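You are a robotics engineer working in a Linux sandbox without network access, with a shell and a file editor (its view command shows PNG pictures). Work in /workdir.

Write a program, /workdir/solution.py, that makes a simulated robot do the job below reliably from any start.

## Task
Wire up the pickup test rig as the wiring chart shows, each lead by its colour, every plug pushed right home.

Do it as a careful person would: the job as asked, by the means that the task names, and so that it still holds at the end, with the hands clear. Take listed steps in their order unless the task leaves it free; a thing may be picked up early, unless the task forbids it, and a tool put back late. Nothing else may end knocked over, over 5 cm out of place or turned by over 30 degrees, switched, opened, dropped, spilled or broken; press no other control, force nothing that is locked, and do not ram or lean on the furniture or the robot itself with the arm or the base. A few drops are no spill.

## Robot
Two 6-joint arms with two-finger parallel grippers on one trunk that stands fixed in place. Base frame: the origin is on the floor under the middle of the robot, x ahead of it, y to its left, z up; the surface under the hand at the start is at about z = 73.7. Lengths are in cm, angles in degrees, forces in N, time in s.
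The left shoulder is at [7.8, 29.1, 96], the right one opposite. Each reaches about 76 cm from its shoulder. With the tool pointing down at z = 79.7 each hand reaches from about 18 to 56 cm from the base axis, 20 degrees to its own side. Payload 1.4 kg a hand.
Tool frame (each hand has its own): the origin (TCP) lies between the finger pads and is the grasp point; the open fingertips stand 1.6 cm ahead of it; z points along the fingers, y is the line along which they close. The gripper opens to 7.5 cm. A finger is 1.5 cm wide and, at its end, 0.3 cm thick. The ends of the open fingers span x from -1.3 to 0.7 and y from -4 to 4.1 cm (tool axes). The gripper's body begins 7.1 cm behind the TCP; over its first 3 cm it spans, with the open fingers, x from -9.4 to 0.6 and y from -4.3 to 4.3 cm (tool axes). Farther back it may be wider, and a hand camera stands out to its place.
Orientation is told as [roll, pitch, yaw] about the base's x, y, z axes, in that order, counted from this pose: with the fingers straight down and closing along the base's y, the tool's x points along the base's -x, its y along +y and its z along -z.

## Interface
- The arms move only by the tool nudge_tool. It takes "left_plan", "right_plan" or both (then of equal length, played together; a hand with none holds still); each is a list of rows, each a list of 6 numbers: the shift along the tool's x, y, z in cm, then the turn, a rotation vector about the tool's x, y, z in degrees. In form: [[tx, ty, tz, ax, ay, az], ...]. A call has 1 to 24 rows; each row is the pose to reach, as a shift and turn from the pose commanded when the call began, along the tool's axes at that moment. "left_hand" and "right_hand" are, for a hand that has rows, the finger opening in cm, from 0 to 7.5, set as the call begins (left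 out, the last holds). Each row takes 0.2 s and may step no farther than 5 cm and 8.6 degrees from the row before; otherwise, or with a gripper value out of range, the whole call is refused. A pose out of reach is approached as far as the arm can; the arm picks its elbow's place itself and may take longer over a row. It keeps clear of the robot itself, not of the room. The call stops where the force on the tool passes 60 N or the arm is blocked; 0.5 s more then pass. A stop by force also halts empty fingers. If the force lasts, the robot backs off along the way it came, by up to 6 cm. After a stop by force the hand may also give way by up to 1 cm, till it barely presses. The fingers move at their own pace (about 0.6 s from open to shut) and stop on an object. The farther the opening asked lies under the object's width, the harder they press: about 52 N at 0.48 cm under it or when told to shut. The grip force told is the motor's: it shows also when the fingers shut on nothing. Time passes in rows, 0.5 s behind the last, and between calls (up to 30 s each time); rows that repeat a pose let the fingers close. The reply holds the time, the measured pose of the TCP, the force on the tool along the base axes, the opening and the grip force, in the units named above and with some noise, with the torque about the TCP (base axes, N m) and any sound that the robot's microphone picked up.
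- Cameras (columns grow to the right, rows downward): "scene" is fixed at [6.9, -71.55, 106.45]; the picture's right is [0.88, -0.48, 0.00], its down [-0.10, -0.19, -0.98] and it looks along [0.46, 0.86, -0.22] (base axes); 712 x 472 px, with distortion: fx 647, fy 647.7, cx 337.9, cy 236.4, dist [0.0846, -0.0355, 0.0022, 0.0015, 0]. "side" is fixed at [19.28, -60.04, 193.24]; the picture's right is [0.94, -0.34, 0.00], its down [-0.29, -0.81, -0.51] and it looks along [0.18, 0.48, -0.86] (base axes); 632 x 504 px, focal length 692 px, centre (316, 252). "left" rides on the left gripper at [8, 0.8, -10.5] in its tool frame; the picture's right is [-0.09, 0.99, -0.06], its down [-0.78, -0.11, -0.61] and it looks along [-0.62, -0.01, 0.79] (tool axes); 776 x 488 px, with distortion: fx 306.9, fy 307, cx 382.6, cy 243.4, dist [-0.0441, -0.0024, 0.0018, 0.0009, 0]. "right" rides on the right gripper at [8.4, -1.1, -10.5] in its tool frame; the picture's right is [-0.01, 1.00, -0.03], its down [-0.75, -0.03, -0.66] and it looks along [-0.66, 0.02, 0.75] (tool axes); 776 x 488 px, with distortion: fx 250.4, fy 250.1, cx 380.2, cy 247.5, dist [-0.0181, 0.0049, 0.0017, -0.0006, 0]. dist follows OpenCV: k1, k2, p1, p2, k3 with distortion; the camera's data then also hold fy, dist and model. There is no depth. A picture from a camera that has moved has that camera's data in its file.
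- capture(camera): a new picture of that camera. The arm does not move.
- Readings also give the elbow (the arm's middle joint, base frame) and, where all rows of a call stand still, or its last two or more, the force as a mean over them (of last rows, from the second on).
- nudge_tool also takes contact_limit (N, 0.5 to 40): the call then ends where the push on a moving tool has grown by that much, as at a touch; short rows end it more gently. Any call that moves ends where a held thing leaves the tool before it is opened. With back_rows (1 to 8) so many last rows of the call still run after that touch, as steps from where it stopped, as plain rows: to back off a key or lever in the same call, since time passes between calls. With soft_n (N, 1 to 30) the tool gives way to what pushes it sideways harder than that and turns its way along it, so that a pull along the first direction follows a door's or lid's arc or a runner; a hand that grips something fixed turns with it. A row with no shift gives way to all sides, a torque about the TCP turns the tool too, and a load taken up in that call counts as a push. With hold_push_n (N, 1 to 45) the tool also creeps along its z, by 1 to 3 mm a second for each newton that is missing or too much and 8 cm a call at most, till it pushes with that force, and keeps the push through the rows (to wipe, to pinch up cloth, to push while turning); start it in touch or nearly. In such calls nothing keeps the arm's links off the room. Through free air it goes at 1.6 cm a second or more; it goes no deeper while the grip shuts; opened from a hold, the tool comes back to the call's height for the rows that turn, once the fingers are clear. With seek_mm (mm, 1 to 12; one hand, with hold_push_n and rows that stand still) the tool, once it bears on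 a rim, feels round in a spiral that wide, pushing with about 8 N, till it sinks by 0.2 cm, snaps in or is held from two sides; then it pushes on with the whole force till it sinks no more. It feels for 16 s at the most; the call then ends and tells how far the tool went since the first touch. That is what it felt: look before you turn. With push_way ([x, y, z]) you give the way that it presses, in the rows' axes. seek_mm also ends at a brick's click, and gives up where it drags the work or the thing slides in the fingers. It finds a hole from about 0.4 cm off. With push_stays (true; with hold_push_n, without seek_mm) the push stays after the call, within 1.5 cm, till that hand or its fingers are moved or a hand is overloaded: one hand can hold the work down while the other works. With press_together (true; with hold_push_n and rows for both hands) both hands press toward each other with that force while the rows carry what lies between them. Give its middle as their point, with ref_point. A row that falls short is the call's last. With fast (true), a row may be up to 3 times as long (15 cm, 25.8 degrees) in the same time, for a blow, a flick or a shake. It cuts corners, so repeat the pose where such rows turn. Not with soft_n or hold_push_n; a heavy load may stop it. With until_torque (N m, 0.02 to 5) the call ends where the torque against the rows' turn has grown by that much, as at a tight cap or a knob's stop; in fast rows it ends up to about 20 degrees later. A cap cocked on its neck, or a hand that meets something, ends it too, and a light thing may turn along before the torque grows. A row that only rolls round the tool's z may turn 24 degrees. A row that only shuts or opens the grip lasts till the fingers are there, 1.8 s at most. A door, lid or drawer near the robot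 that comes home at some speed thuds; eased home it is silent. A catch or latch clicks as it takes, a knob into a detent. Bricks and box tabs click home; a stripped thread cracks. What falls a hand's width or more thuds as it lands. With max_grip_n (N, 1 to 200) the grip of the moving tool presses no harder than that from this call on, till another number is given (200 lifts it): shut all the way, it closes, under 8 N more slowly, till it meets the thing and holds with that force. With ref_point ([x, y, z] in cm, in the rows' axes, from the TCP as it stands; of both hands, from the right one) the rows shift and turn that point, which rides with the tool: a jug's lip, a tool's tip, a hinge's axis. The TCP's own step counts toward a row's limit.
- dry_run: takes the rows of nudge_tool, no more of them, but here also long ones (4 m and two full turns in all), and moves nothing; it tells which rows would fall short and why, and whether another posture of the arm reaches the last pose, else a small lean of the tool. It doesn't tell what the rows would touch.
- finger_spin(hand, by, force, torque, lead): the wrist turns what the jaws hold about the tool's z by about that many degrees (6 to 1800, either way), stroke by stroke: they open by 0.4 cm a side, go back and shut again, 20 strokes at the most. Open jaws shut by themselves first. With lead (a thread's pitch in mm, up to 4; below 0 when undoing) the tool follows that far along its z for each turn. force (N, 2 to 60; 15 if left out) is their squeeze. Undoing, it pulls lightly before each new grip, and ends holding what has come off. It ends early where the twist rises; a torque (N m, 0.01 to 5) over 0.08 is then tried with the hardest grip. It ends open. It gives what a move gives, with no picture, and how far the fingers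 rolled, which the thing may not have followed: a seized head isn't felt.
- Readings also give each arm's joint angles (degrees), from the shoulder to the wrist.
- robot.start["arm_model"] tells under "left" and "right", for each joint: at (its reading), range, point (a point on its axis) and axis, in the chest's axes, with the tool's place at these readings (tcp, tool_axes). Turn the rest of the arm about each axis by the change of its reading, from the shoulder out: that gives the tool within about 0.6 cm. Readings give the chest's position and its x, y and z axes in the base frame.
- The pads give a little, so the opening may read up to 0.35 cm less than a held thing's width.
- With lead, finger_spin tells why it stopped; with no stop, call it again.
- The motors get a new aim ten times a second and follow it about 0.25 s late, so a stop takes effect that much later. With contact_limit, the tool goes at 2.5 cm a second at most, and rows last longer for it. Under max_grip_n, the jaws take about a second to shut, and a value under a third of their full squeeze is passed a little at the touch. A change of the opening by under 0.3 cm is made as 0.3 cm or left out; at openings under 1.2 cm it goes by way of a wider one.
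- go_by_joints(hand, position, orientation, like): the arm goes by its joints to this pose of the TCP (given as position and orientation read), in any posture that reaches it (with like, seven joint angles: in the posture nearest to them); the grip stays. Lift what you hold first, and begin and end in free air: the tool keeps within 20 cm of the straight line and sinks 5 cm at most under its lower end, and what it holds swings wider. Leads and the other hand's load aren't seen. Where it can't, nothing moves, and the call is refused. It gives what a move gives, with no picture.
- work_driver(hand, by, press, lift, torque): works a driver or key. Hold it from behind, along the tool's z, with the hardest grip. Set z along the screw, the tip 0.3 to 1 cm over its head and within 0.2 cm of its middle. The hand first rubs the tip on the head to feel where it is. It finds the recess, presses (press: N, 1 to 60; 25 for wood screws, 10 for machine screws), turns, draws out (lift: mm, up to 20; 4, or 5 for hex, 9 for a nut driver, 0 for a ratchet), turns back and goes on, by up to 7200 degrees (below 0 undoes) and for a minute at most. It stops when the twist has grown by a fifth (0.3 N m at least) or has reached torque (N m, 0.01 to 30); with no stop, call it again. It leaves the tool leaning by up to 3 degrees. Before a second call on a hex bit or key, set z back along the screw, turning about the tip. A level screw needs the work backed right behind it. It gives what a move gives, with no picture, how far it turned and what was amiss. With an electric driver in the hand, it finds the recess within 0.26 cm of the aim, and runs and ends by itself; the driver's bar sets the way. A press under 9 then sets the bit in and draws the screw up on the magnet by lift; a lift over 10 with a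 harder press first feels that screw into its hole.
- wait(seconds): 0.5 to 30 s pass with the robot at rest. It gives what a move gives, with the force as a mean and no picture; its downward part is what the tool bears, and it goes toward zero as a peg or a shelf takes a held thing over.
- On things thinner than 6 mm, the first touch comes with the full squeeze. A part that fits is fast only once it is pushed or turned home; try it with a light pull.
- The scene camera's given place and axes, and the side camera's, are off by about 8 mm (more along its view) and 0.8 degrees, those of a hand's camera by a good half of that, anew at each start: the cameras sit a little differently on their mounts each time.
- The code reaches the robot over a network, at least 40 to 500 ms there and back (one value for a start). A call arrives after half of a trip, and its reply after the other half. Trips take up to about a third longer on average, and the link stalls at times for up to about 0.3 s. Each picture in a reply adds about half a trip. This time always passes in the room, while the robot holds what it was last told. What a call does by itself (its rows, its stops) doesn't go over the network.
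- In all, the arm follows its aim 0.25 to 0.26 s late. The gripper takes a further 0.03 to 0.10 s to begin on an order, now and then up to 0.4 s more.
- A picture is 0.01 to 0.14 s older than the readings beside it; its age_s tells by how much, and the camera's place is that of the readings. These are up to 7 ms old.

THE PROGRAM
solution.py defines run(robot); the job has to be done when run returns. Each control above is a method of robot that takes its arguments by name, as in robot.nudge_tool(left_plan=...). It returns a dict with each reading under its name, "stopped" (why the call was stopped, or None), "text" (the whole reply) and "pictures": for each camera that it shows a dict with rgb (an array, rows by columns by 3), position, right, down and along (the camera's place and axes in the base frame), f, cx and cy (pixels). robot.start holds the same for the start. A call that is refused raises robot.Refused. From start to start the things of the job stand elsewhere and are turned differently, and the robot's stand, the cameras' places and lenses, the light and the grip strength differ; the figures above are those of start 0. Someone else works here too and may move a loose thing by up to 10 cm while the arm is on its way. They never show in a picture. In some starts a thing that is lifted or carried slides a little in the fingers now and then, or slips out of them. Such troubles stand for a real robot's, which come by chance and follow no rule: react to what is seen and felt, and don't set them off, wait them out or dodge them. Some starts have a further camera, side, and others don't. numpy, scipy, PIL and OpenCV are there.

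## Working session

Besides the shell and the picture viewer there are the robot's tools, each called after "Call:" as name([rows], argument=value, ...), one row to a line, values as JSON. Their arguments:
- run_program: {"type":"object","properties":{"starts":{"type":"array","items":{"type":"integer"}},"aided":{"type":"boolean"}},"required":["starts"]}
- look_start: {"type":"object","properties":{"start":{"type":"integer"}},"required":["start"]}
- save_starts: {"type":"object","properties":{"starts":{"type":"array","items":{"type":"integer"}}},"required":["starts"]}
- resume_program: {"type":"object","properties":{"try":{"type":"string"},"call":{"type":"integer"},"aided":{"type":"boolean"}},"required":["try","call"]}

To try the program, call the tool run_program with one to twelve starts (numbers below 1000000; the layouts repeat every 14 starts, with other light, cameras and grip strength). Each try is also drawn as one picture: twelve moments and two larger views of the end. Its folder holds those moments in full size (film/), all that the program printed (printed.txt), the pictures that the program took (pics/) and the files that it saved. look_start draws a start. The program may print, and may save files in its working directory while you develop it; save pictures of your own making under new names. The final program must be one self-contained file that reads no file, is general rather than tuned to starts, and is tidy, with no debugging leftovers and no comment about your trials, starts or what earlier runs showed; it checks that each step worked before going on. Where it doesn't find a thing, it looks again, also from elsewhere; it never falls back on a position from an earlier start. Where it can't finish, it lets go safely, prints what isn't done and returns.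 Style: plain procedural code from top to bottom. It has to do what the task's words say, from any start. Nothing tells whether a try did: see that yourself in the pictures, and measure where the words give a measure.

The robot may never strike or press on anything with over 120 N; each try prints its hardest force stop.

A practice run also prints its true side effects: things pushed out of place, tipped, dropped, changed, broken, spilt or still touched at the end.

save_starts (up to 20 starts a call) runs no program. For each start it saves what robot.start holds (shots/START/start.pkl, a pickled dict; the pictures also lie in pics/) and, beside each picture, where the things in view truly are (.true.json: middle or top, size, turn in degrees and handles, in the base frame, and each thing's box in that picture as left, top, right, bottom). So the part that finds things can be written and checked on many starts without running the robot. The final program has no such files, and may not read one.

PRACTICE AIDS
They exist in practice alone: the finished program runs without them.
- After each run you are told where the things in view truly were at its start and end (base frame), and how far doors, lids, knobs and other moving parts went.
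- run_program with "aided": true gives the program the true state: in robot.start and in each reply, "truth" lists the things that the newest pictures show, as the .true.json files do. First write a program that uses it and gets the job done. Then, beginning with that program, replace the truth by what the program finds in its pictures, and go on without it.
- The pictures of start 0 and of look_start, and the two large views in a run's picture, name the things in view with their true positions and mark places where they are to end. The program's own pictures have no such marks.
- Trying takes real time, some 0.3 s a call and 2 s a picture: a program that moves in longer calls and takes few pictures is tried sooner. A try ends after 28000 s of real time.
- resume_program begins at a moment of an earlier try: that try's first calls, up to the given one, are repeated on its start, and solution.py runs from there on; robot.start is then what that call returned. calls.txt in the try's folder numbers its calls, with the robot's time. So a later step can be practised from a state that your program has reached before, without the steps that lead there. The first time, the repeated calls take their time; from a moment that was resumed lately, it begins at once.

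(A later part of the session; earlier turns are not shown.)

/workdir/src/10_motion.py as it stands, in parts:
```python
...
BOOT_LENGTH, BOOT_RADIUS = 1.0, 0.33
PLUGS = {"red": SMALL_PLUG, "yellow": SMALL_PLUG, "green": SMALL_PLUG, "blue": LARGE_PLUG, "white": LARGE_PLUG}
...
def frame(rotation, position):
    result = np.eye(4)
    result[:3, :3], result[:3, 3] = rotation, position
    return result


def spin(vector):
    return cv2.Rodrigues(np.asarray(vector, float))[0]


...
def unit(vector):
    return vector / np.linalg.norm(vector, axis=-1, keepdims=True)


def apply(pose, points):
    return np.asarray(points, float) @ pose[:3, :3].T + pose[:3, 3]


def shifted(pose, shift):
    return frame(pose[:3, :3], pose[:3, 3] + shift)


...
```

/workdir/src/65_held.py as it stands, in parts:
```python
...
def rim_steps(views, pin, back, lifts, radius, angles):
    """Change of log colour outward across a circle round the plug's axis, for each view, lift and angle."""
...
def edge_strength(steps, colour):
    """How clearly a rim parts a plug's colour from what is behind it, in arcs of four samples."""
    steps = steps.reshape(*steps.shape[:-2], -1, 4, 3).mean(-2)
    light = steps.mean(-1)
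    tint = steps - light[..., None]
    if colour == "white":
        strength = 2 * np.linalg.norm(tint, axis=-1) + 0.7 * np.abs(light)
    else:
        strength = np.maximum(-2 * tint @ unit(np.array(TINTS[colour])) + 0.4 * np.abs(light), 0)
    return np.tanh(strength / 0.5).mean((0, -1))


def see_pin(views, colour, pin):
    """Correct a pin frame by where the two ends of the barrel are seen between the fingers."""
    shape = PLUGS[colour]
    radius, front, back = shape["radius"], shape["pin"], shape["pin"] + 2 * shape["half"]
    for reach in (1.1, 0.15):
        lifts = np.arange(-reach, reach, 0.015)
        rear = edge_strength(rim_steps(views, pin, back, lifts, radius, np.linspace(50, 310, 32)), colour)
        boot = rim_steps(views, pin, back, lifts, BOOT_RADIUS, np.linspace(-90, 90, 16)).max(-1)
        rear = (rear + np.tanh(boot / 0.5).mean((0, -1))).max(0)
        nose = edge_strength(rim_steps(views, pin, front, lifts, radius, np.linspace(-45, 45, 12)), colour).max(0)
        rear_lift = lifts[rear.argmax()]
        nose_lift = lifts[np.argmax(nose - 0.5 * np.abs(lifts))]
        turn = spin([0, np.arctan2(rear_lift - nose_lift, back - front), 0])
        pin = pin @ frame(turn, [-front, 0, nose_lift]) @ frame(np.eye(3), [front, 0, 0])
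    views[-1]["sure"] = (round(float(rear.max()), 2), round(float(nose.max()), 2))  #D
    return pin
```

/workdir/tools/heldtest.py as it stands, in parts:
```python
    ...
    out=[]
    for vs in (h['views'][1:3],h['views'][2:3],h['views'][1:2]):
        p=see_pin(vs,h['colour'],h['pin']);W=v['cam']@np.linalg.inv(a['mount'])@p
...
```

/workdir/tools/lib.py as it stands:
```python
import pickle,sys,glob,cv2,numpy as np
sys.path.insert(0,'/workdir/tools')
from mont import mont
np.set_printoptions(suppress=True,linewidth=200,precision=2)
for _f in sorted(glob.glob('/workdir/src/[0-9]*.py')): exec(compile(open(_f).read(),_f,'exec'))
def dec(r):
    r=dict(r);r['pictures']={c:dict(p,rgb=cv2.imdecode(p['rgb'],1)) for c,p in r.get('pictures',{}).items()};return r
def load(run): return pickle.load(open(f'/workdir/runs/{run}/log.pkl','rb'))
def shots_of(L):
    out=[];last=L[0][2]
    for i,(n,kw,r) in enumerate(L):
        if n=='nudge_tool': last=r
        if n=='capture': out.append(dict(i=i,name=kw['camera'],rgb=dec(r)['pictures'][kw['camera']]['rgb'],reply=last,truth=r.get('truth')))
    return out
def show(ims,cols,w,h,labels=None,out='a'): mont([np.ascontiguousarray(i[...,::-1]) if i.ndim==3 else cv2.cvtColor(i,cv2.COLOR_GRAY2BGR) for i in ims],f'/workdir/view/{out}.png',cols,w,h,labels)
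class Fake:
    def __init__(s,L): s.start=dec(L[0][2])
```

View /workdir/view/a.png

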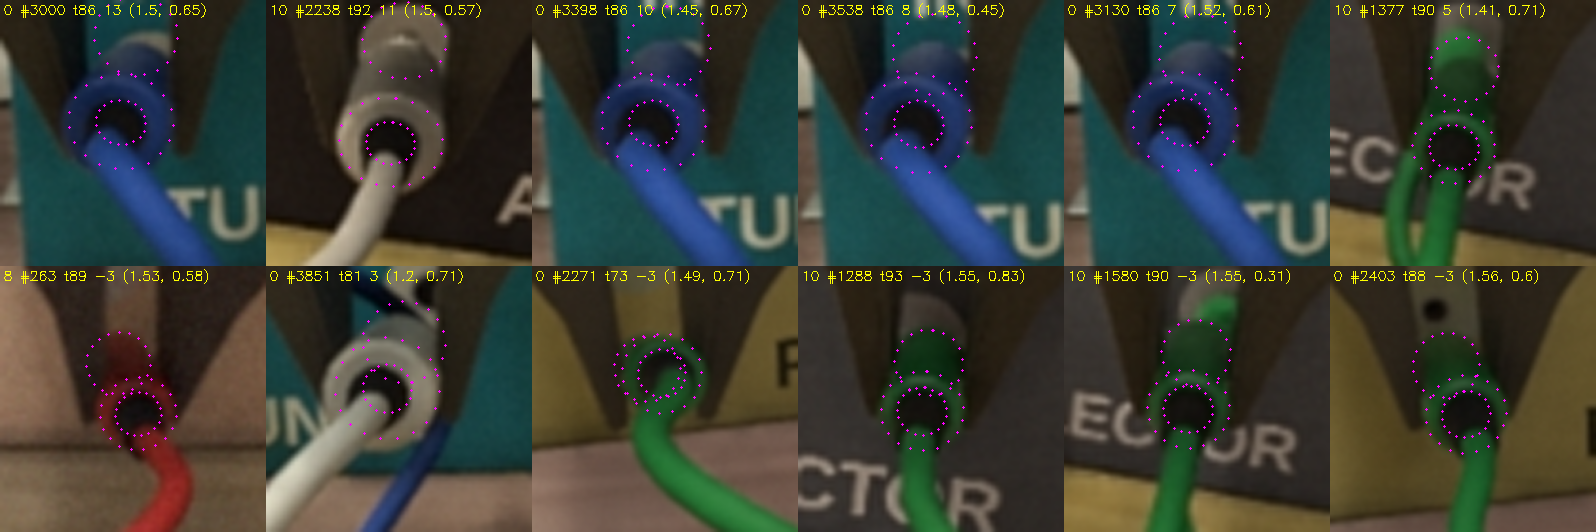

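```bash
cd /workdir && python3 - <<'E'
s=open('src/65_held.py').read()
old=s[s.index("def see_pin"):]
new='''def see_pin(views, colour, pin):
    """Correct the pin frame of a plug that was taken to lie flat by where its barrel's two ends are seen."""
    shape = PLUGS[colour]
    radius, front, back = shape["radius"], shape["pin"], shape["pin"] + 2 * shape["half"]
    lifts = np.arange(-1.1, 1.1, 0.015)
    for stage in range(3):
        rear = edge_strength(rim_steps(views, pin, back, lifts, radius, np.linspace(50, 310, 32)), colour)
        boot = rim_steps(views, pin, back, lifts, BOOT_RADIUS, np.linspace(-90, 90, 16)).max(-1)
        rear = (rear + np.tanh(boot / 0.5).mean((0, -1))).max(0)
        nose = edge_strength(rim_steps(views, pin, front, lifts, radius - 0.05, np.linspace(-45, 45, 12)), colour).max(0)
        rear_lift, nose_lift = lifts[rear.argmax()], lifts[np.argmax(nose - 0.5 * np.abs(lifts))]
        turn = spin([0, np.arctan2(rear_lift - nose_lift, back - front), 0])
        pin = pin @ frame(turn, [-front, 0, nose_lift]) @ frame(np.eye(3), [front, 0, 0])
        if stage == 0:
            # A raised rear end made the plug seem to lie farther ahead than it did.
            sight = unit((apply(pin, [-front, 0, 0]) - views[0]["arm"]["mount"][:3, 3]) * [1, 0, 1])
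            pin = shifted(pin, -sight * np.clip(1.3 * (rear_lift - nose_lift), 0, 0.7))
    views[-1]["sure"] = (round(float(rear.max()), 2), round(float(nose.max()), 2))  #D
    return pin
'''
s=s.replace(old,new).replace("return np.tanh(strength / 0.5).mean((0, -1))","return np.sqrt(np.tanh(strength / 0.5).mean(-1)).mean(0) ** 2")
open('src/65_held.py','w').write(s)
E
sed -i "s/for vs in (h\['views'\]\[1:3\],h\['views'\]\[2:3\],h\['views'\]\[1:2\])/for vs in (h['views'][0:3],h['views'][0:2],h['views'][0:1])/" tools/heldtest.py; OMP_NUM_THREADS=1 python3 tools/heldtest.py /tmp/held.pkl
```

```text
pitch err med -0.8 abs pct [0.6  1.17 1.51 2.08 7.34]
pitch err med -0.8 abs pct [0.66 1.18 1.52 2.37 8.12]
pitch err med -0.9 abs pct [ 0.65  1.29  1.68  2.93 13.69]
016_start0 r91:-0/77.92 r92:-1/77.94 r92:-1/77.91 r92:-1/77.88 r93:-1/77.76 r92:-1/77.82 r90:-1/77.84 r93:-1/77.82 y90:-0/78.00 y87:0/77.89 y82:-0/77.95 y82:-1/77.83 y82:-1/77.93 y84:-1/77.91 y81:-0/77.98 y83:-0/77.95 y83:-0/77.93 g93:-1/77.93 g90:-1/77.86 g91:-1/77.87 g86:-1/77.97 g73:-2/77.78 g88:-2/77.86 b86:0/77.91 b85:-1/77.93 b86:-2/77.89 b86:-1/77.90 b86:-3/77.92 b82:-1/77.88 b86:-1/77.93 b86:-2/77.93 b92:-1/77.83 w81:7/77.73 w91:2/77.88 w90:0/77.76 w98:2/77.84 w91:1/77.85
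016_start1 r91:-0/78.83 y92:-1/78.79 y90:-1/78.84 y90:-1/78.92 b90:-1/78.84 b96:1/78.93 b93:-2/78.91
016_start10 r88:-0/77.66 r89:-0/77.66 r93:0/77.55 r101:-1/77.56 y91:-2/77.58 y86:0/77.59 y85:-0/77.57 y79:0/77.64 y91:0/77.55 y90:-1/77.53 y92:-1/77.60 g93:-2/77.49 g86:-1/77.53 g90:-4/77.54 g91:-1/77.55 g91:-0/77.54 g85:-1/77.54 g92:-1/77.49 g90:-3/77.54 g88:-1/77.52 b82:1/77.66 b83:-1/77.60 b89:0/77.61 b88:-2/77.43 b90:0/77.45 w92:0/77.52 w89:0/77.47 w92:1/77.58
016_start8 r83:-1/78.91 r89:-2/78.75 r90:-2/78.89 y86:-1/79.02 y90:-1/78.76 y93:-2/78.84 y93:-1/78.86 y93:-2/78.88 y93:-2/78.86 y93:1/78.97 y91:-2/78.83 y90:-1/78.89 b92:-0/79.00 b90:-1/78.86
```

```bash
cd /workdir && ls && wc -l src/*.py tools/*.py exp/*.py && cat src/10_motion.py
```

```text
exp
pics
runs
shots
solution.py
src
start0
tools
view
   208 src/10_motion.py
    88 src/20_camera.py
   178 src/30_rig.py
   143 src/40_plugs.py
   220 src/50_travel.py
   213 src/60_grasp.py
    46 src/65_held.py
   163 src/70_insert.py
    11 tools/build.py
    25 tools/colfit.py
    11 tools/crop.py
    16 tools/detrep.py
    23 tools/dettest.py
    70 tools/dev.py
    27 tools/drydata.py
    28 tools/heldtest.py
    17 tools/lib.py
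     5 tools/m180.py
    17 tools/mkheld.py
    14 tools/mont.py
    18 tools/pushes.py
    18 tools/rigtest.py
    19 tools/steps.py
    39 exp/ba0.py
    76 exp/base.py
    14 exp/dith.py
    31 exp/errm.py
    13 exp/fric.py
    25 exp/kin.py
    20 exp/play.py
    30 exp/probe2.py
    25 exp/push1.py
    28 exp/push2.py
    17 exp/push3.py
    55 exp/sfm.py
    19 exp/survey.py
  1970 total
import cv2
import numpy as np
from scipy.optimize import least_squares
from scipy.spatial.transform import Rotation

UP = np.array([0.0, 0.0, 1.0])
DOWNWARD = np.diag([-1.0, 1.0, -1.0])
STIFFNESS = np.array([80.0, 80.0, 80.0, 10.0, 10.0, 10.0])
DEAD_BAND = np.radians([0.35, 0.5, -0.45, 0.5, 0.45, 0.4])
FINGERTIP = (0.5, 0.17, 1.6)
FINGER = [(0.5, 0, 1.6), (0.5, 0.3, 1.6), (-0.5, 0, 1.6), (0.6, 0, -6.5), (0.6, 2.9, -5), (0.6, 2.6, -6.5),
          (-8, 0, -6), (-8, 2.6, -6)]
MOUNT_SPREAD = np.array([0.5, 0.5, 0.5, 0.008, 0.008, 0.008])
ARM_SPREAD = np.r_[np.radians([1, 1, 1, 3, 3, 3]), 0.4, 0.4, 0.4]
ARM_SAG = np.r_[np.radians([0, 0.45, 0.8, 0, 0, 0]), 0.45, 0, 0.15]
CAMERA_PLAY = np.array([0.1, 0.1, 0.1, 0.003, 0.003, 0.003])

SOCKETS = ["BRIDGE", "MIDDLE", "NECK", "A", "B", "C", "selector OUT", "IN", "tuner OUT", "INPUT", "PHONES"]
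SOCKET_GAPS = np.array([6.0, 6.0, 12.0, 4.7, 4.7, 5.9, 10.0, 5.4, 10.3, 8.0])
SOCKET_HEIGHT = 4.2
SMALL_PLUG = {"radius": 0.55, "half": 1.4, "pin": 1.4, "pin_radius": 0.175, "hold": -0.55}
LARGE_PLUG = {"radius": 0.7, "half": 1.7, "pin": 3.0, "pin_radius": 0.315, "hold": -0.9}
BOOT_LENGTH, BOOT_RADIUS = 1.0, 0.33
PLUGS = {"red": SMALL_PLUG, "yellow": SMALL_PLUG, "green": SMALL_PLUG, "blue": LARGE_PLUG, "white": LARGE_PLUG}
TINTS = {"red": (2, -1, -1), "yellow": (1.2, 0.8, -2), "green": (-1.5, 2, -0.5), "blue": (-1.7, -0.3, 2)}
CORD_RADIUS = 0.22
CELL, FACE_CELL, PATCH = 0.1, 0.05, 11
MIN_SCORE = 0.1
PLUG_TILT = 35
HOVER, CARRY = 4.5, 7.5
TOE = np.array([0.5, 0.0, 1.6])
LOOK_OPENING = 5.0
STANDOFF, RUN_UP = 0.6, 2.0
FLEX, MAX_PUSH = 0.031, 44
SEARCH_PATTERN = [(0, 0), (0, 0.2), (0, -0.2), (0.2, 0), (-0.2, 0), (0, 0.4), (0, -0.4)]
BENCH_GUESS = 74.0
MAP_CORNER, MAP_SIZE = np.array([-20.0, -110.0]), (1200, 2200)
WIRING = [("red", "NECK", "A"), ("yellow", "MIDDLE", "B"), ("green", "BRIDGE", "C"),
          ("blue", "selector OUT", "IN"), ("white", "tuner OUT", "INPUT")]


# ---------------------------------------------------------------- geometry

def frame(rotation, position):
    result = np.eye(4)
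    result[:3, :3], result[:3, 3] = rotation, position
    return result


def spin(vector):
    return cv2.Rodrigues(np.asarray(vector, float))[0]


def turn_of(rotation):
    return Rotation.from_matrix(rotation).as_rotvec()


def unit(vector):
    return vector / np.linalg.norm(vector, axis=-1, keepdims=True)


def apply(pose, points):
    return np.asarray(points, float) @ pose[:3, :3].T + pose[:3, 3]


def shifted(pose, shift):
    return frame(pose[:3, :3], pose[:3, 3] + shift)


def heading(yaw):
    return np.array([np.cos(yaw), np.sin(yaw), 0.0])


def wrap(angle):
    return (angle + np.pi) % (2 * np.pi) - np.pi


def ramp(value, low, high):
    return np.clip((value - low) / (high - low), 0, 1)


def hand_pose(place, yaw=0.0, tilt=0.0, point=(0, 0, 0), roll=0.0):
    """Tool pose with a tool point at a place and the fingers tilted ahead by degrees."""
    rotation = spin(UP * yaw) @ spin(np.radians([roll, 0, 0])) @ spin(np.radians([0, -tilt, 0])) @ DOWNWARD
    return frame(rotation, place - rotation @ np.asarray(point, float))


# ---------------------------------------------------------------- arms

def read_pose(reply, name):
    rotation = Rotation.from_euler("xyz", reply[name + "_orientation"], degrees=True).as_matrix()
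    return frame(rotation @ DOWNWARD, reply[name + "_position"])


def make_arm(robot, name):
    start = robot.start
    model, picture = start["arm_model"][name], start["pictures"][name]
    point, axis = np.array(model["point"]), np.array(model["axis"])
    wrist = point[6] + axis[6] * ((point[5] - point[6]) @ axis[6])
    tool = read_pose(start, name)
    lens_axes = Rotation.from_matrix(np.array([picture["right"], picture["down"], picture["along"]]).T)
    arm = {
        "robot": robot, "name": name, "side": 1 if name == "left" else -1,
        "base": np.r_[point[0, :2], point[1, 2]] + start["chest position"],
        "shoulder": np.linalg.norm((point[1] - point[0])[:2]),
        "links": np.linalg.norm([point[3] - point[1], point[4] - point[3], wrist - point[4]], axis=1),
        "wrist": np.array(model["tool_axes"]) @ (wrist - model["tcp"]),
        "offsets": np.zeros(6), "shift": np.zeros(3), "load": [], "parked": False,
        "mount": np.linalg.inv(tool) @ frame(lens_axes.as_matrix(), picture["position"]),
        "focal": np.array([picture["f"], picture.get("fy", picture["f"])]),
        "centre": np.array([picture["cx"], picture["cy"]]),
        "dist": np.array(picture.get("dist", np.zeros(5)), float),
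        "size": picture["rgb"].shape[:2],
    }
    arm["given_mount"] = arm["mount"]
    take_readings(arm, start)
    arm["aim"] = arm["first_joints"] = arm["joints"]
    limits = np.radians(np.array(model["range"]).T - model["at"])[:, [0, 1, 3, 4, 5, 6]] + arm["joints"]
    limits[:, [0, 4, 5]] = np.outer([-0.5, 0.5], np.ptp(limits[:, [0, 4, 5]], axis=0))
    arm["limits"] = limits
    return arm


def take_readings(arm, reply):
    arm["joints"] = inverse(arm, read_pose(reply, arm["name"]))
    arm["opening"] = reply[arm["name"] + "_gripper_width"]
    arm["force"] = np.array(reply[arm["name"] + "_force"])


def forward(arm, joints):
    lean, swivel = np.cumsum(joints[1:4]), spin(UP * joints[0])
    rotation = swivel @ spin([0, lean[2], 0]) @ spin([joints[4], 0, 0]) @ spin(UP * joints[5])
    wrist = swivel @ [arm["shoulder"] + arm["links"] @ np.sin(lean), 0, arm["links"] @ np.cos(lean)]
    return frame(rotation, arm["base"] + wrist - rotation @ arm["wrist"])


def inverse(arm, pose):
    """Joint angles for a tool pose; the elbow comes out straight where it is too far."""
    upper, fore, last = arm["links"]
    wrist = apply(pose, arm["wrist"]) - arm["base"]
    swivel = np.arctan2(wrist[1], wrist[0])
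    rotation = spin(-UP * swivel) @ pose[:3, :3]
    lean = np.arctan2(rotation[0, 2], rotation[2, 2]) % (2 * np.pi)
    out = np.hypot(wrist[0], wrist[1]) - arm["shoulder"] - last * np.sin(lean)
    up = wrist[2] - last * np.cos(lean)
    elbow = np.arccos(np.clip((out ** 2 + up ** 2 - upper ** 2 - fore ** 2) / (2 * upper * fore), -1, 1))
    shoulder = np.arctan2(out, up) - np.arctan2(fore * np.sin(elbow), upper + fore * np.cos(elbow))
    return np.array([swivel, shoulder, elbow, lean - shoulder - elbow,
                     -np.arcsin(rotation[1, 2]), np.arctan2(rotation[1, 0], rotation[1, 1])])


def true_pose(arm, joints):
    return shifted(forward(arm, joints + arm["offsets"]), arm["shift"])


def joints_for(arm, pose):
    return inverse(arm, shifted(pose, -arm["shift"])) - arm["offsets"]


def rows_between(arm, origin, path):
    back, rows, turn = np.linalg.inv(forward(arm, origin)), [], np.zeros(3)
    for joints in path:
        step = back @ forward(arm, joints)
        short = np.degrees(turn_of(step[:3, :3]))
        turn = short if np.linalg.norm(short - turn) <= 180 else short - 360 * unit(short)
        rows.append(np.r_[step[:3, 3], turn].tolist())
    return rows


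def subdivide(arm, origin, goal, stride=4.0):
    """Even joint steps from origin to goal, each short enough for one row."""
    count = 1
    while True:
        path = list(np.linspace(origin, goal, count + 1))
        rows = np.array([rows_between(arm, a, [b])[0] for a, b in zip(path, path[1:])])
        excess = max(np.linalg.norm(rows[:, :3], axis=1).max() / stride,
                     np.linalg.norm(rows[:, 3:], axis=1).max() / 8.0)
        if excess <= 1:
            return path[1:]
        count = int(np.ceil(count * excess))


def move(arm, waypoints, opening=None, stride=4.0, pressing=False):
    """Go through joint waypoints. False where the arm was stopped or fell short."""
    path = []
    for goal in waypoints:
        path += subdivide(arm, path[-1] if path else arm["aim"], goal, stride)
    grip = {} if opening is None else {arm["name"] + "_hand": float(opening)}
    arm["text"], arm["parked"] = "", False
    for first in range(0, len(path), 24):
        part = path[first:first + 24]
        reply = arm["robot"].nudge_tool(**{arm["name"] + "_plan": rows_between(arm, arm["aim"], part)}, **grip)
        take_readings(arm, reply)
        arm["aim"] = part[-1]
        arm["text"] += reply["text"]
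        if "heard" in reply["text"]: print("  HEARD", [l for l in reply["text"].split("\n") if "heard" in l])  #D
        astray = not pressing and np.abs(arm["joints"] - arm["aim"]).max() > np.radians(6)
        if reply["stopped"] or "out of reach" in reply["text"] or astray:
            print("SHORT", arm["name"], reply["stopped"], astray, [l[:150] for l in reply["text"].split("\n") if "out of reach" in l])  #D
            arm["aim"] = arm["joints"]
            return False
    return True


def dither(joints):
    """A dying wiggle that leaves every joint in the middle of its friction band."""
    return [joints + DEAD_BAND * size for size in (0, 3, -2.6, 2.2, -1.8, 1.5, -1.2, 0.9, -0.6, 0)]
```

```bash
cd /workdir && cat src/20_camera.py src/30_rig.py
```

```text
# ---------------------------------------------------------------- hand cameras

def project(arm, camera, points):
    """Pixels of points for a camera pose; what is far out of view lands off the picture."""
    local = (np.asarray(points, float) - camera[:3, 3]) @ camera[:3, :3]
    depth = np.maximum(local[..., 2], 1e-3)
    x, y = np.clip(local[..., 0] / depth, -3, 3), np.clip(local[..., 1] / depth, -3, 3)
    k1, k2, p1, p2, k3 = arm["dist"]
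    square = x * x + y * y
    radial = 1 + square * (k1 + square * (k2 + square * k3))
    bent = np.stack([x * radial + 2 * p1 * x * y + p2 * (square + 2 * x * x),
                     y * radial + 2 * p2 * x * y + p1 * (square + 2 * y * y)], -1)
    unfolded = (square < 8) & (1 + square * (3 * k1 + square * (5 * k2 + 7 * k3 * square)) > 0.1)
    return np.where(unfolded[..., None], bent * arm["focal"] + arm["centre"], -1000.0)


def sample(image, pixels):
    grid = np.asarray(pixels, np.float32)
    flat = grid.reshape(-1, grid.shape[-2], 2)
    return cv2.remap(image, flat, None, cv2.INTER_LINEAR).reshape(grid.shape[:-1] + image.shape[2:])


def finger_corners(side, opening):
    inner = side * opening / 2
    return np.array([[x, inner + side * y, z] for x, y, z in FINGER])


def unblocked(arm, opening, margin=3):
    """Mask of the pixels that the hand's own gripper leaves free."""
    blocked = np.zeros(arm["size"], np.uint8)
    body = [[x, y, z] for x in (-9.4, 0.6) for y in (-5.2, 5.2) for z in (-6.3, -12)]
    for corners in (finger_corners(1, opening), finger_corners(-1, opening), np.array(body)):
        pixels = project(arm, arm["mount"], np.linspace(corners[:, None], corners[None], 5).reshape(-1, 3))
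        pixels = pixels[pixels[:, 0] > -1000]
        cv2.fillConvexPoly(blocked, cv2.convexHull(pixels.round().astype(np.int32)), 1)
    return 1 - cv2.dilate(blocked, np.ones((2 * margin + 1, 2 * margin + 1))).astype(np.float32)


def look(arm):
    rgb = arm["robot"].capture(camera=arm["name"])["pictures"][arm["name"]]["rgb"]
    return {"arm": arm, "rgb": np.asarray(rgb), "joints": arm["joints"], "opening": arm["opening"]}


def camera_of(view):
    return true_pose(view["arm"], view["joints"]) @ view["arm"]["mount"]


def find_fingertip(arm, brightness, y):
    """Pixel of the end of the finger at tool y: the far end of a dark wedge."""
    across, along = np.meshgrid(np.arange(-2, 2, 0.015), np.arange(-1.5, 5, 0.025))
    pixels = project(arm, arm["mount"], np.stack([np.full_like(along, FINGERTIP[0]), y + across, along], -1))
    patch = sample(brightness, pixels)
    dark = np.percentile(patch, 4)
    level = dark + 0.35 * (np.percentile(patch, 60) - dark)
    for _ in range(2):
        parts = cv2.connectedComponents((patch <= level).astype(np.uint8))[1]
        rows, columns = np.nonzero(parts == 1 + np.argmax(np.bincount(parts[0], minlength=2)[1:]))
        row, column = rows.max(), round(columns[rows >= rows.max() - 3].mean())
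        level = (dark + np.median(patch[row:row + 20, max(column - 15, 0):column + 15])) / 2
    return pixels[row, column]


def fingertip_error(arm):
    x, y, z = FINGERTIP
    half = arm["tips_opening"] / 2 + y
    return (project(arm, arm["mount"], [[x, half, z], [x, -half, z]]) - arm["tips"]).ravel()


def set_mount(arm, change):
    given = arm["given_mount"]
    arm["mount"] = frame(spin(change[3:]) @ given[:3, :3], given[:3, 3] + change[:3])


def calibrate_mount(arm, views):
    """Correct the camera's place on the hand by where it sees the open fingertips."""
    brightness = np.max([view["rgb"].mean(2, dtype=np.float32) for view in views], 0)
    arm["tips_opening"] = views[0]["opening"]
    arm["tips"] = np.array([find_fingertip(arm, brightness, side * arm["tips_opening"] / 2) for side in (1, -1)])

    def errors(change):
        set_mount(arm, change * MOUNT_SPREAD)
        return np.r_[fingertip_error(arm) / 0.2, change]

    fit = least_squares(errors, np.zeros(6))
    arm["fit"] = np.r_[fit.x, np.zeros(9)]
    return np.abs(errors(fit.x)).max() < 4.5


# ---------------------------------------------------------------- the rig
# The rig's frame lies in the row of sockets: x into the boxes, y to the left, z up.

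def socket_places(gaps):
    along = -np.r_[0, np.cumsum(gaps)]
    return np.outer(along - along[SOCKETS.index("C")], [0, 1, 0])


def socket_place(rig, socket, shift=(0, 0, 0)):
    return apply(rig["pose"], rig["sockets"][SOCKETS.index(socket)] + shift)


def face_grid(ys, zs):
    y, z = np.meshgrid(ys, zs)
    return np.stack([np.zeros_like(y), y, z], -1)


def hole_scores(grey, step):
    """How much each place of a straightened picture looks like a dark hole in an even, light ring."""
    grey = cv2.GaussianBlur(grey, (0, 0), 0.08 / step)
    angles = np.arange(12) * np.pi / 6
    ring = np.array([np.roll(grey, (round(0.65 / step * np.sin(a)), round(0.65 / step * np.cos(a))), (0, 1))
                     for a in angles])
    return (ring.min(0) - grey - 0.3 * np.ptp(ring, axis=0)) / (ring.mean(0) + 20)


def hole_centre(view, camera, place):
    """Pixel of the middle of the dark hole near a place on the rig's face."""
    grey = view["rgb"].mean(2, dtype=np.float32)
    grid = face_grid(np.linspace(-0.7, 0.7, 29), np.linspace(-0.7, 0.7, 29))
    radius = np.linalg.norm(grid, axis=-1)
    for _ in range(4):
        patch = sample(grey, project(view["arm"], camera, grid + place))
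        ring = np.median(patch[(radius > 0.55) & (radius < 0.7)])
        weight = np.maximum(0.7 * ring + 0.3 * patch[radius < 0.3].min() - patch, 1e-6) * (radius < 0.6)
        place = place + (grid * weight[..., None]).sum((0, 1)) / weight.sum()
    return project(view["arm"], camera, place)


def find_sockets(view, rig, slack):
    """Match the row of sockets in a picture, up to slack cm from where the rig is believed to be."""
    arm, step = view["arm"], 0.1
    camera = np.linalg.inv(rig["pose"]) @ camera_of(view)
    ys = np.arange(-55, 55, step) + camera[1, 3]
    zs = np.arange(-min(slack, 10) - 1, min(slack, 10) + 1, step)
    grid = face_grid(ys, zs)
    pixels = project(arm, camera, grid)
    sight = grid - camera[:3, 3]
    usable = (sample(unblocked(arm, view["opening"]), pixels) > 0.99)
    usable &= arm["focal"][0] * sight[..., 0] / (sight ** 2).sum(-1) > 2.5
    scores = hole_scores(sample(view["rgb"].mean(2, dtype=np.float32), pixels), step)
    scores *= cv2.erode(usable.astype(np.uint8), np.ones((13, 13)), borderValue=0)
    rows, columns = np.nonzero((scores == cv2.dilate(scores, np.ones((11, 11)))) & (scores > 0.06))
    best = np.argsort(-scores[rows, columns])[:25]
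    holes = grid[rows[best], columns[best]]
    weights = np.minimum(scores[rows[best], columns[best]], 0.2)
    along = rig["sockets"][:, 1] - camera[1, 3]
    first, second = np.triu_indices(len(along), 1)
    warped = along / (1 + np.linspace(-0.009, 0.009, 19)[:, None] * along)
    shares = (warped[:, None] - warped[:, first, None]) / (warped[:, second] - warped[:, first])[..., None]
    spans = (warped[:, first] - warped[:, second]).ravel()
    shares = shares.reshape(-1, len(along))
    starts = np.tile(rig["sockets"][first, 1], len(warped))
    top, match = 0.0, {}
    for a in holes:
        for b in holes:
            if a[1] - b[1] < 3 or abs(a[2] - b[2]) > 0.25 * (a[1] - b[1]):
                continue
            fits = (np.abs(np.log(spans / (a[1] - b[1]))) < 0.15 + 0.01 * slack) & (np.abs(starts - a[1]) < slack)
            if not fits.any():
                continue
            guesses = a + shares[fits, :, None] * (b - a)
            misses = (((guesses[:, :, None] - holes) / [1, 0.6, 0.3]) ** 2).sum(-1)
            gains = weights * np.maximum(1 - misses, 0)
            totals = gains.max(2).sum(1)
            if totals.max() > top:
                top, gain = totals.max(), gains[totals.argmax()]
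                match = {index: holes[row.argmax()] for index, row in enumerate(gain) if row.any()}
    view["holes"] = {index: hole_centre(view, camera, place) for index, place in match.items() if len(match) > 3}
    return len(view["holes"])


def hole_errors(view, rig, camera):
    places = apply(rig["pose"], rig["sockets"][list(view["holes"])])
    return (project(view["arm"], camera, places) - list(view["holes"].values())).ravel()


def nudged(camera, change):
    return frame(spin(change[3:]) @ camera[:3, :3], camera[:3, 3] + change[:3])


def calibrate(rig, views):
    """Fit the rig's place and the errors of the arms and their cameras to all sockets seen so far."""
    views = [view for view in views if view["holes"]]
    arms = list({view["arm"]["name"]: view["arm"] for view in views}.values())
    whitening = []
    for view in views:
        camera = camera_of(view)
        play = np.array([hole_errors(view, rig, nudged(camera, change)) for change in np.diag(CAMERA_PLAY)])
        play -= hole_errors(view, rig, camera)
        whitening.append(np.linalg.inv(np.linalg.cholesky(play.T @ play + 0.25 ** 2 * np.eye(play.shape[1]))))

    def errors(values):
        rig["fit"] = values[:15]
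        rig["yaw"], rig["bench"] = values[3] / 50, values[2] - SOCKET_HEIGHT
        rig["pose"] = frame(spin(UP * rig["yaw"]), values[:3])
        rig["sockets"] = socket_places(SOCKET_GAPS * (1 + 0.01 * values[4]) + 0.05 * values[5:15])
        for arm, fit in zip(arms, values[15:].reshape(-1, 15)):
            arm["fit"] = fit
            set_mount(arm, fit[:6] * MOUNT_SPREAD)
            arm["offsets"], shift = np.split(ARM_SAG + fit[6:] * ARM_SPREAD, [6])
            drift = forward(arm, arm["first_joints"] + arm["offsets"]) - forward(arm, arm["first_joints"])
            arm["shift"] = shift - drift[:3, 3]
        seen = np.concatenate([white @ hole_errors(view, rig, camera_of(view)) for view, white in zip(views, whitening)])
        tips = [fingertip_error(arm) / 0.2 for arm in arms]
        return np.concatenate([seen / (1 + (seen / 3) ** 2) ** 0.25, *tips, values[4:]])

    fit = least_squares(errors, np.concatenate([rig["fit"], *[arm["fit"] for arm in arms]]), ftol=1e-4, max_nfev=30)
    errors(fit.x)
    for view, white in zip(views, whitening):
        view["misfit"] = np.sqrt(np.mean((white @ hole_errors(view, rig, camera_of(view))) ** 2))


def refine_camera(arm, camera, places, pixels):
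    """The camera pose near a given one that shows known places at these pixels, and who agrees."""
    def errors(change):
        misses = (project(arm, nudged(camera, 3 * CAMERA_PLAY * change), places) - pixels).ravel() / 0.3
        return np.r_[misses / (1 + (misses / 2) ** 2) ** 0.35, change]

    camera = nudged(camera, 3 * CAMERA_PLAY * least_squares(errors, np.zeros(6), ftol=1e-5).x)
    return camera, np.linalg.norm(project(arm, camera, places) - pixels, axis=1) < 1.2


def face_picture(view, camera, grid):
    pixels = project(view["arm"], camera, grid)
    grey = cv2.GaussianBlur(sample(view["rgb"].mean(2, dtype=np.float32), pixels), (0, 0), 1)
    return grey, sample(unblocked(view["arm"], view["opening"], 1), pixels) > 0.99


def learn_face(rig, socket, view):
    """Keep the lettering round a socket, to find the socket by when a plug hides it."""
    camera = np.linalg.inv(rig["pose"]) @ camera_of(view)
    camera, _ = refine_camera(view["arm"], camera, rig["sockets"][list(view["holes"])], list(view["holes"].values()))
    grid = face_grid(np.arange(-15, 15, FACE_CELL), np.arange(-6, 5, FACE_CELL)) + rig["sockets"][SOCKETS.index(socket)]
    grey, seen = face_picture(view, camera, grid)
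    on_box = (np.abs(grid[..., 1, None] - rig["sockets"][:, 1]).min(-1) < 2.4) & (np.abs(grid[..., 2] + 0.45) < 3.3)
    on_box[:, :30] = on_box[:, -30:] = False
    usable = cv2.erode((seen & on_box).astype(np.uint8), np.ones((2 * PATCH + 1,) * 2))
    corners = cv2.goodFeaturesToTrack(np.log(grey + 20), 120, 0.04, PATCH, mask=usable, blockSize=PATCH)
    rig["faces"][socket] = {"grid": grid, "grey": grey, "corners": corners[:, 0].astype(int)}


def locate_camera(rig, socket, view):
    """The camera's pose in the rig's frame, from the lettering round a socket; None where it doesn't match."""
    face, arm = rig["faces"][socket], view["arm"]
    camera = np.linalg.inv(rig["pose"]) @ camera_of(view)
    for reach in (28, 8):
        grey, _ = face_picture(view, camera, face["grid"])
        places, shifts = [], []
        for column, row in face["corners"]:
            patch = face["grey"][row - PATCH:row + PATCH + 1, column - PATCH:column + PATCH + 1]
            wide = PATCH + reach
            scores = cv2.matchTemplate(grey[row - wide:row + wide + 1, column - wide:column + wide + 1], patch,
                                       cv2.TM_CCOEFF_NORMED)
            v, u = np.unravel_index(scores.argmax(), scores.shape)
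            if scores[v, u] > 0.8 and 0 < min(u, v) and max(u, v) < 2 * reach:
                fine = [(a - c) / (2 * (a - 2 * b + c) - 1e-9) for a, b, c in (scores[v, u - 1:u + 2], scores[v - 1:v + 2, u])]
                places.append(face["grid"][row, column])
                shifts.append(np.array([0, u + fine[0] - reach, v + fine[1] - reach]) * FACE_CELL)
        if len(places) < 8:
            return None
        alike = np.linalg.norm(shifts - np.median(shifts, 0), axis=1) < 0.5
        places, shifts = np.array(places)[alike], np.array(shifts)[alike]
        camera, agree = refine_camera(arm, camera, places, project(arm, camera, places + shifts))
    view["agree"] = (int(agree.sum()), len(face["corners"]))  #D
    return camera if agree.sum() >= 8 else None
```

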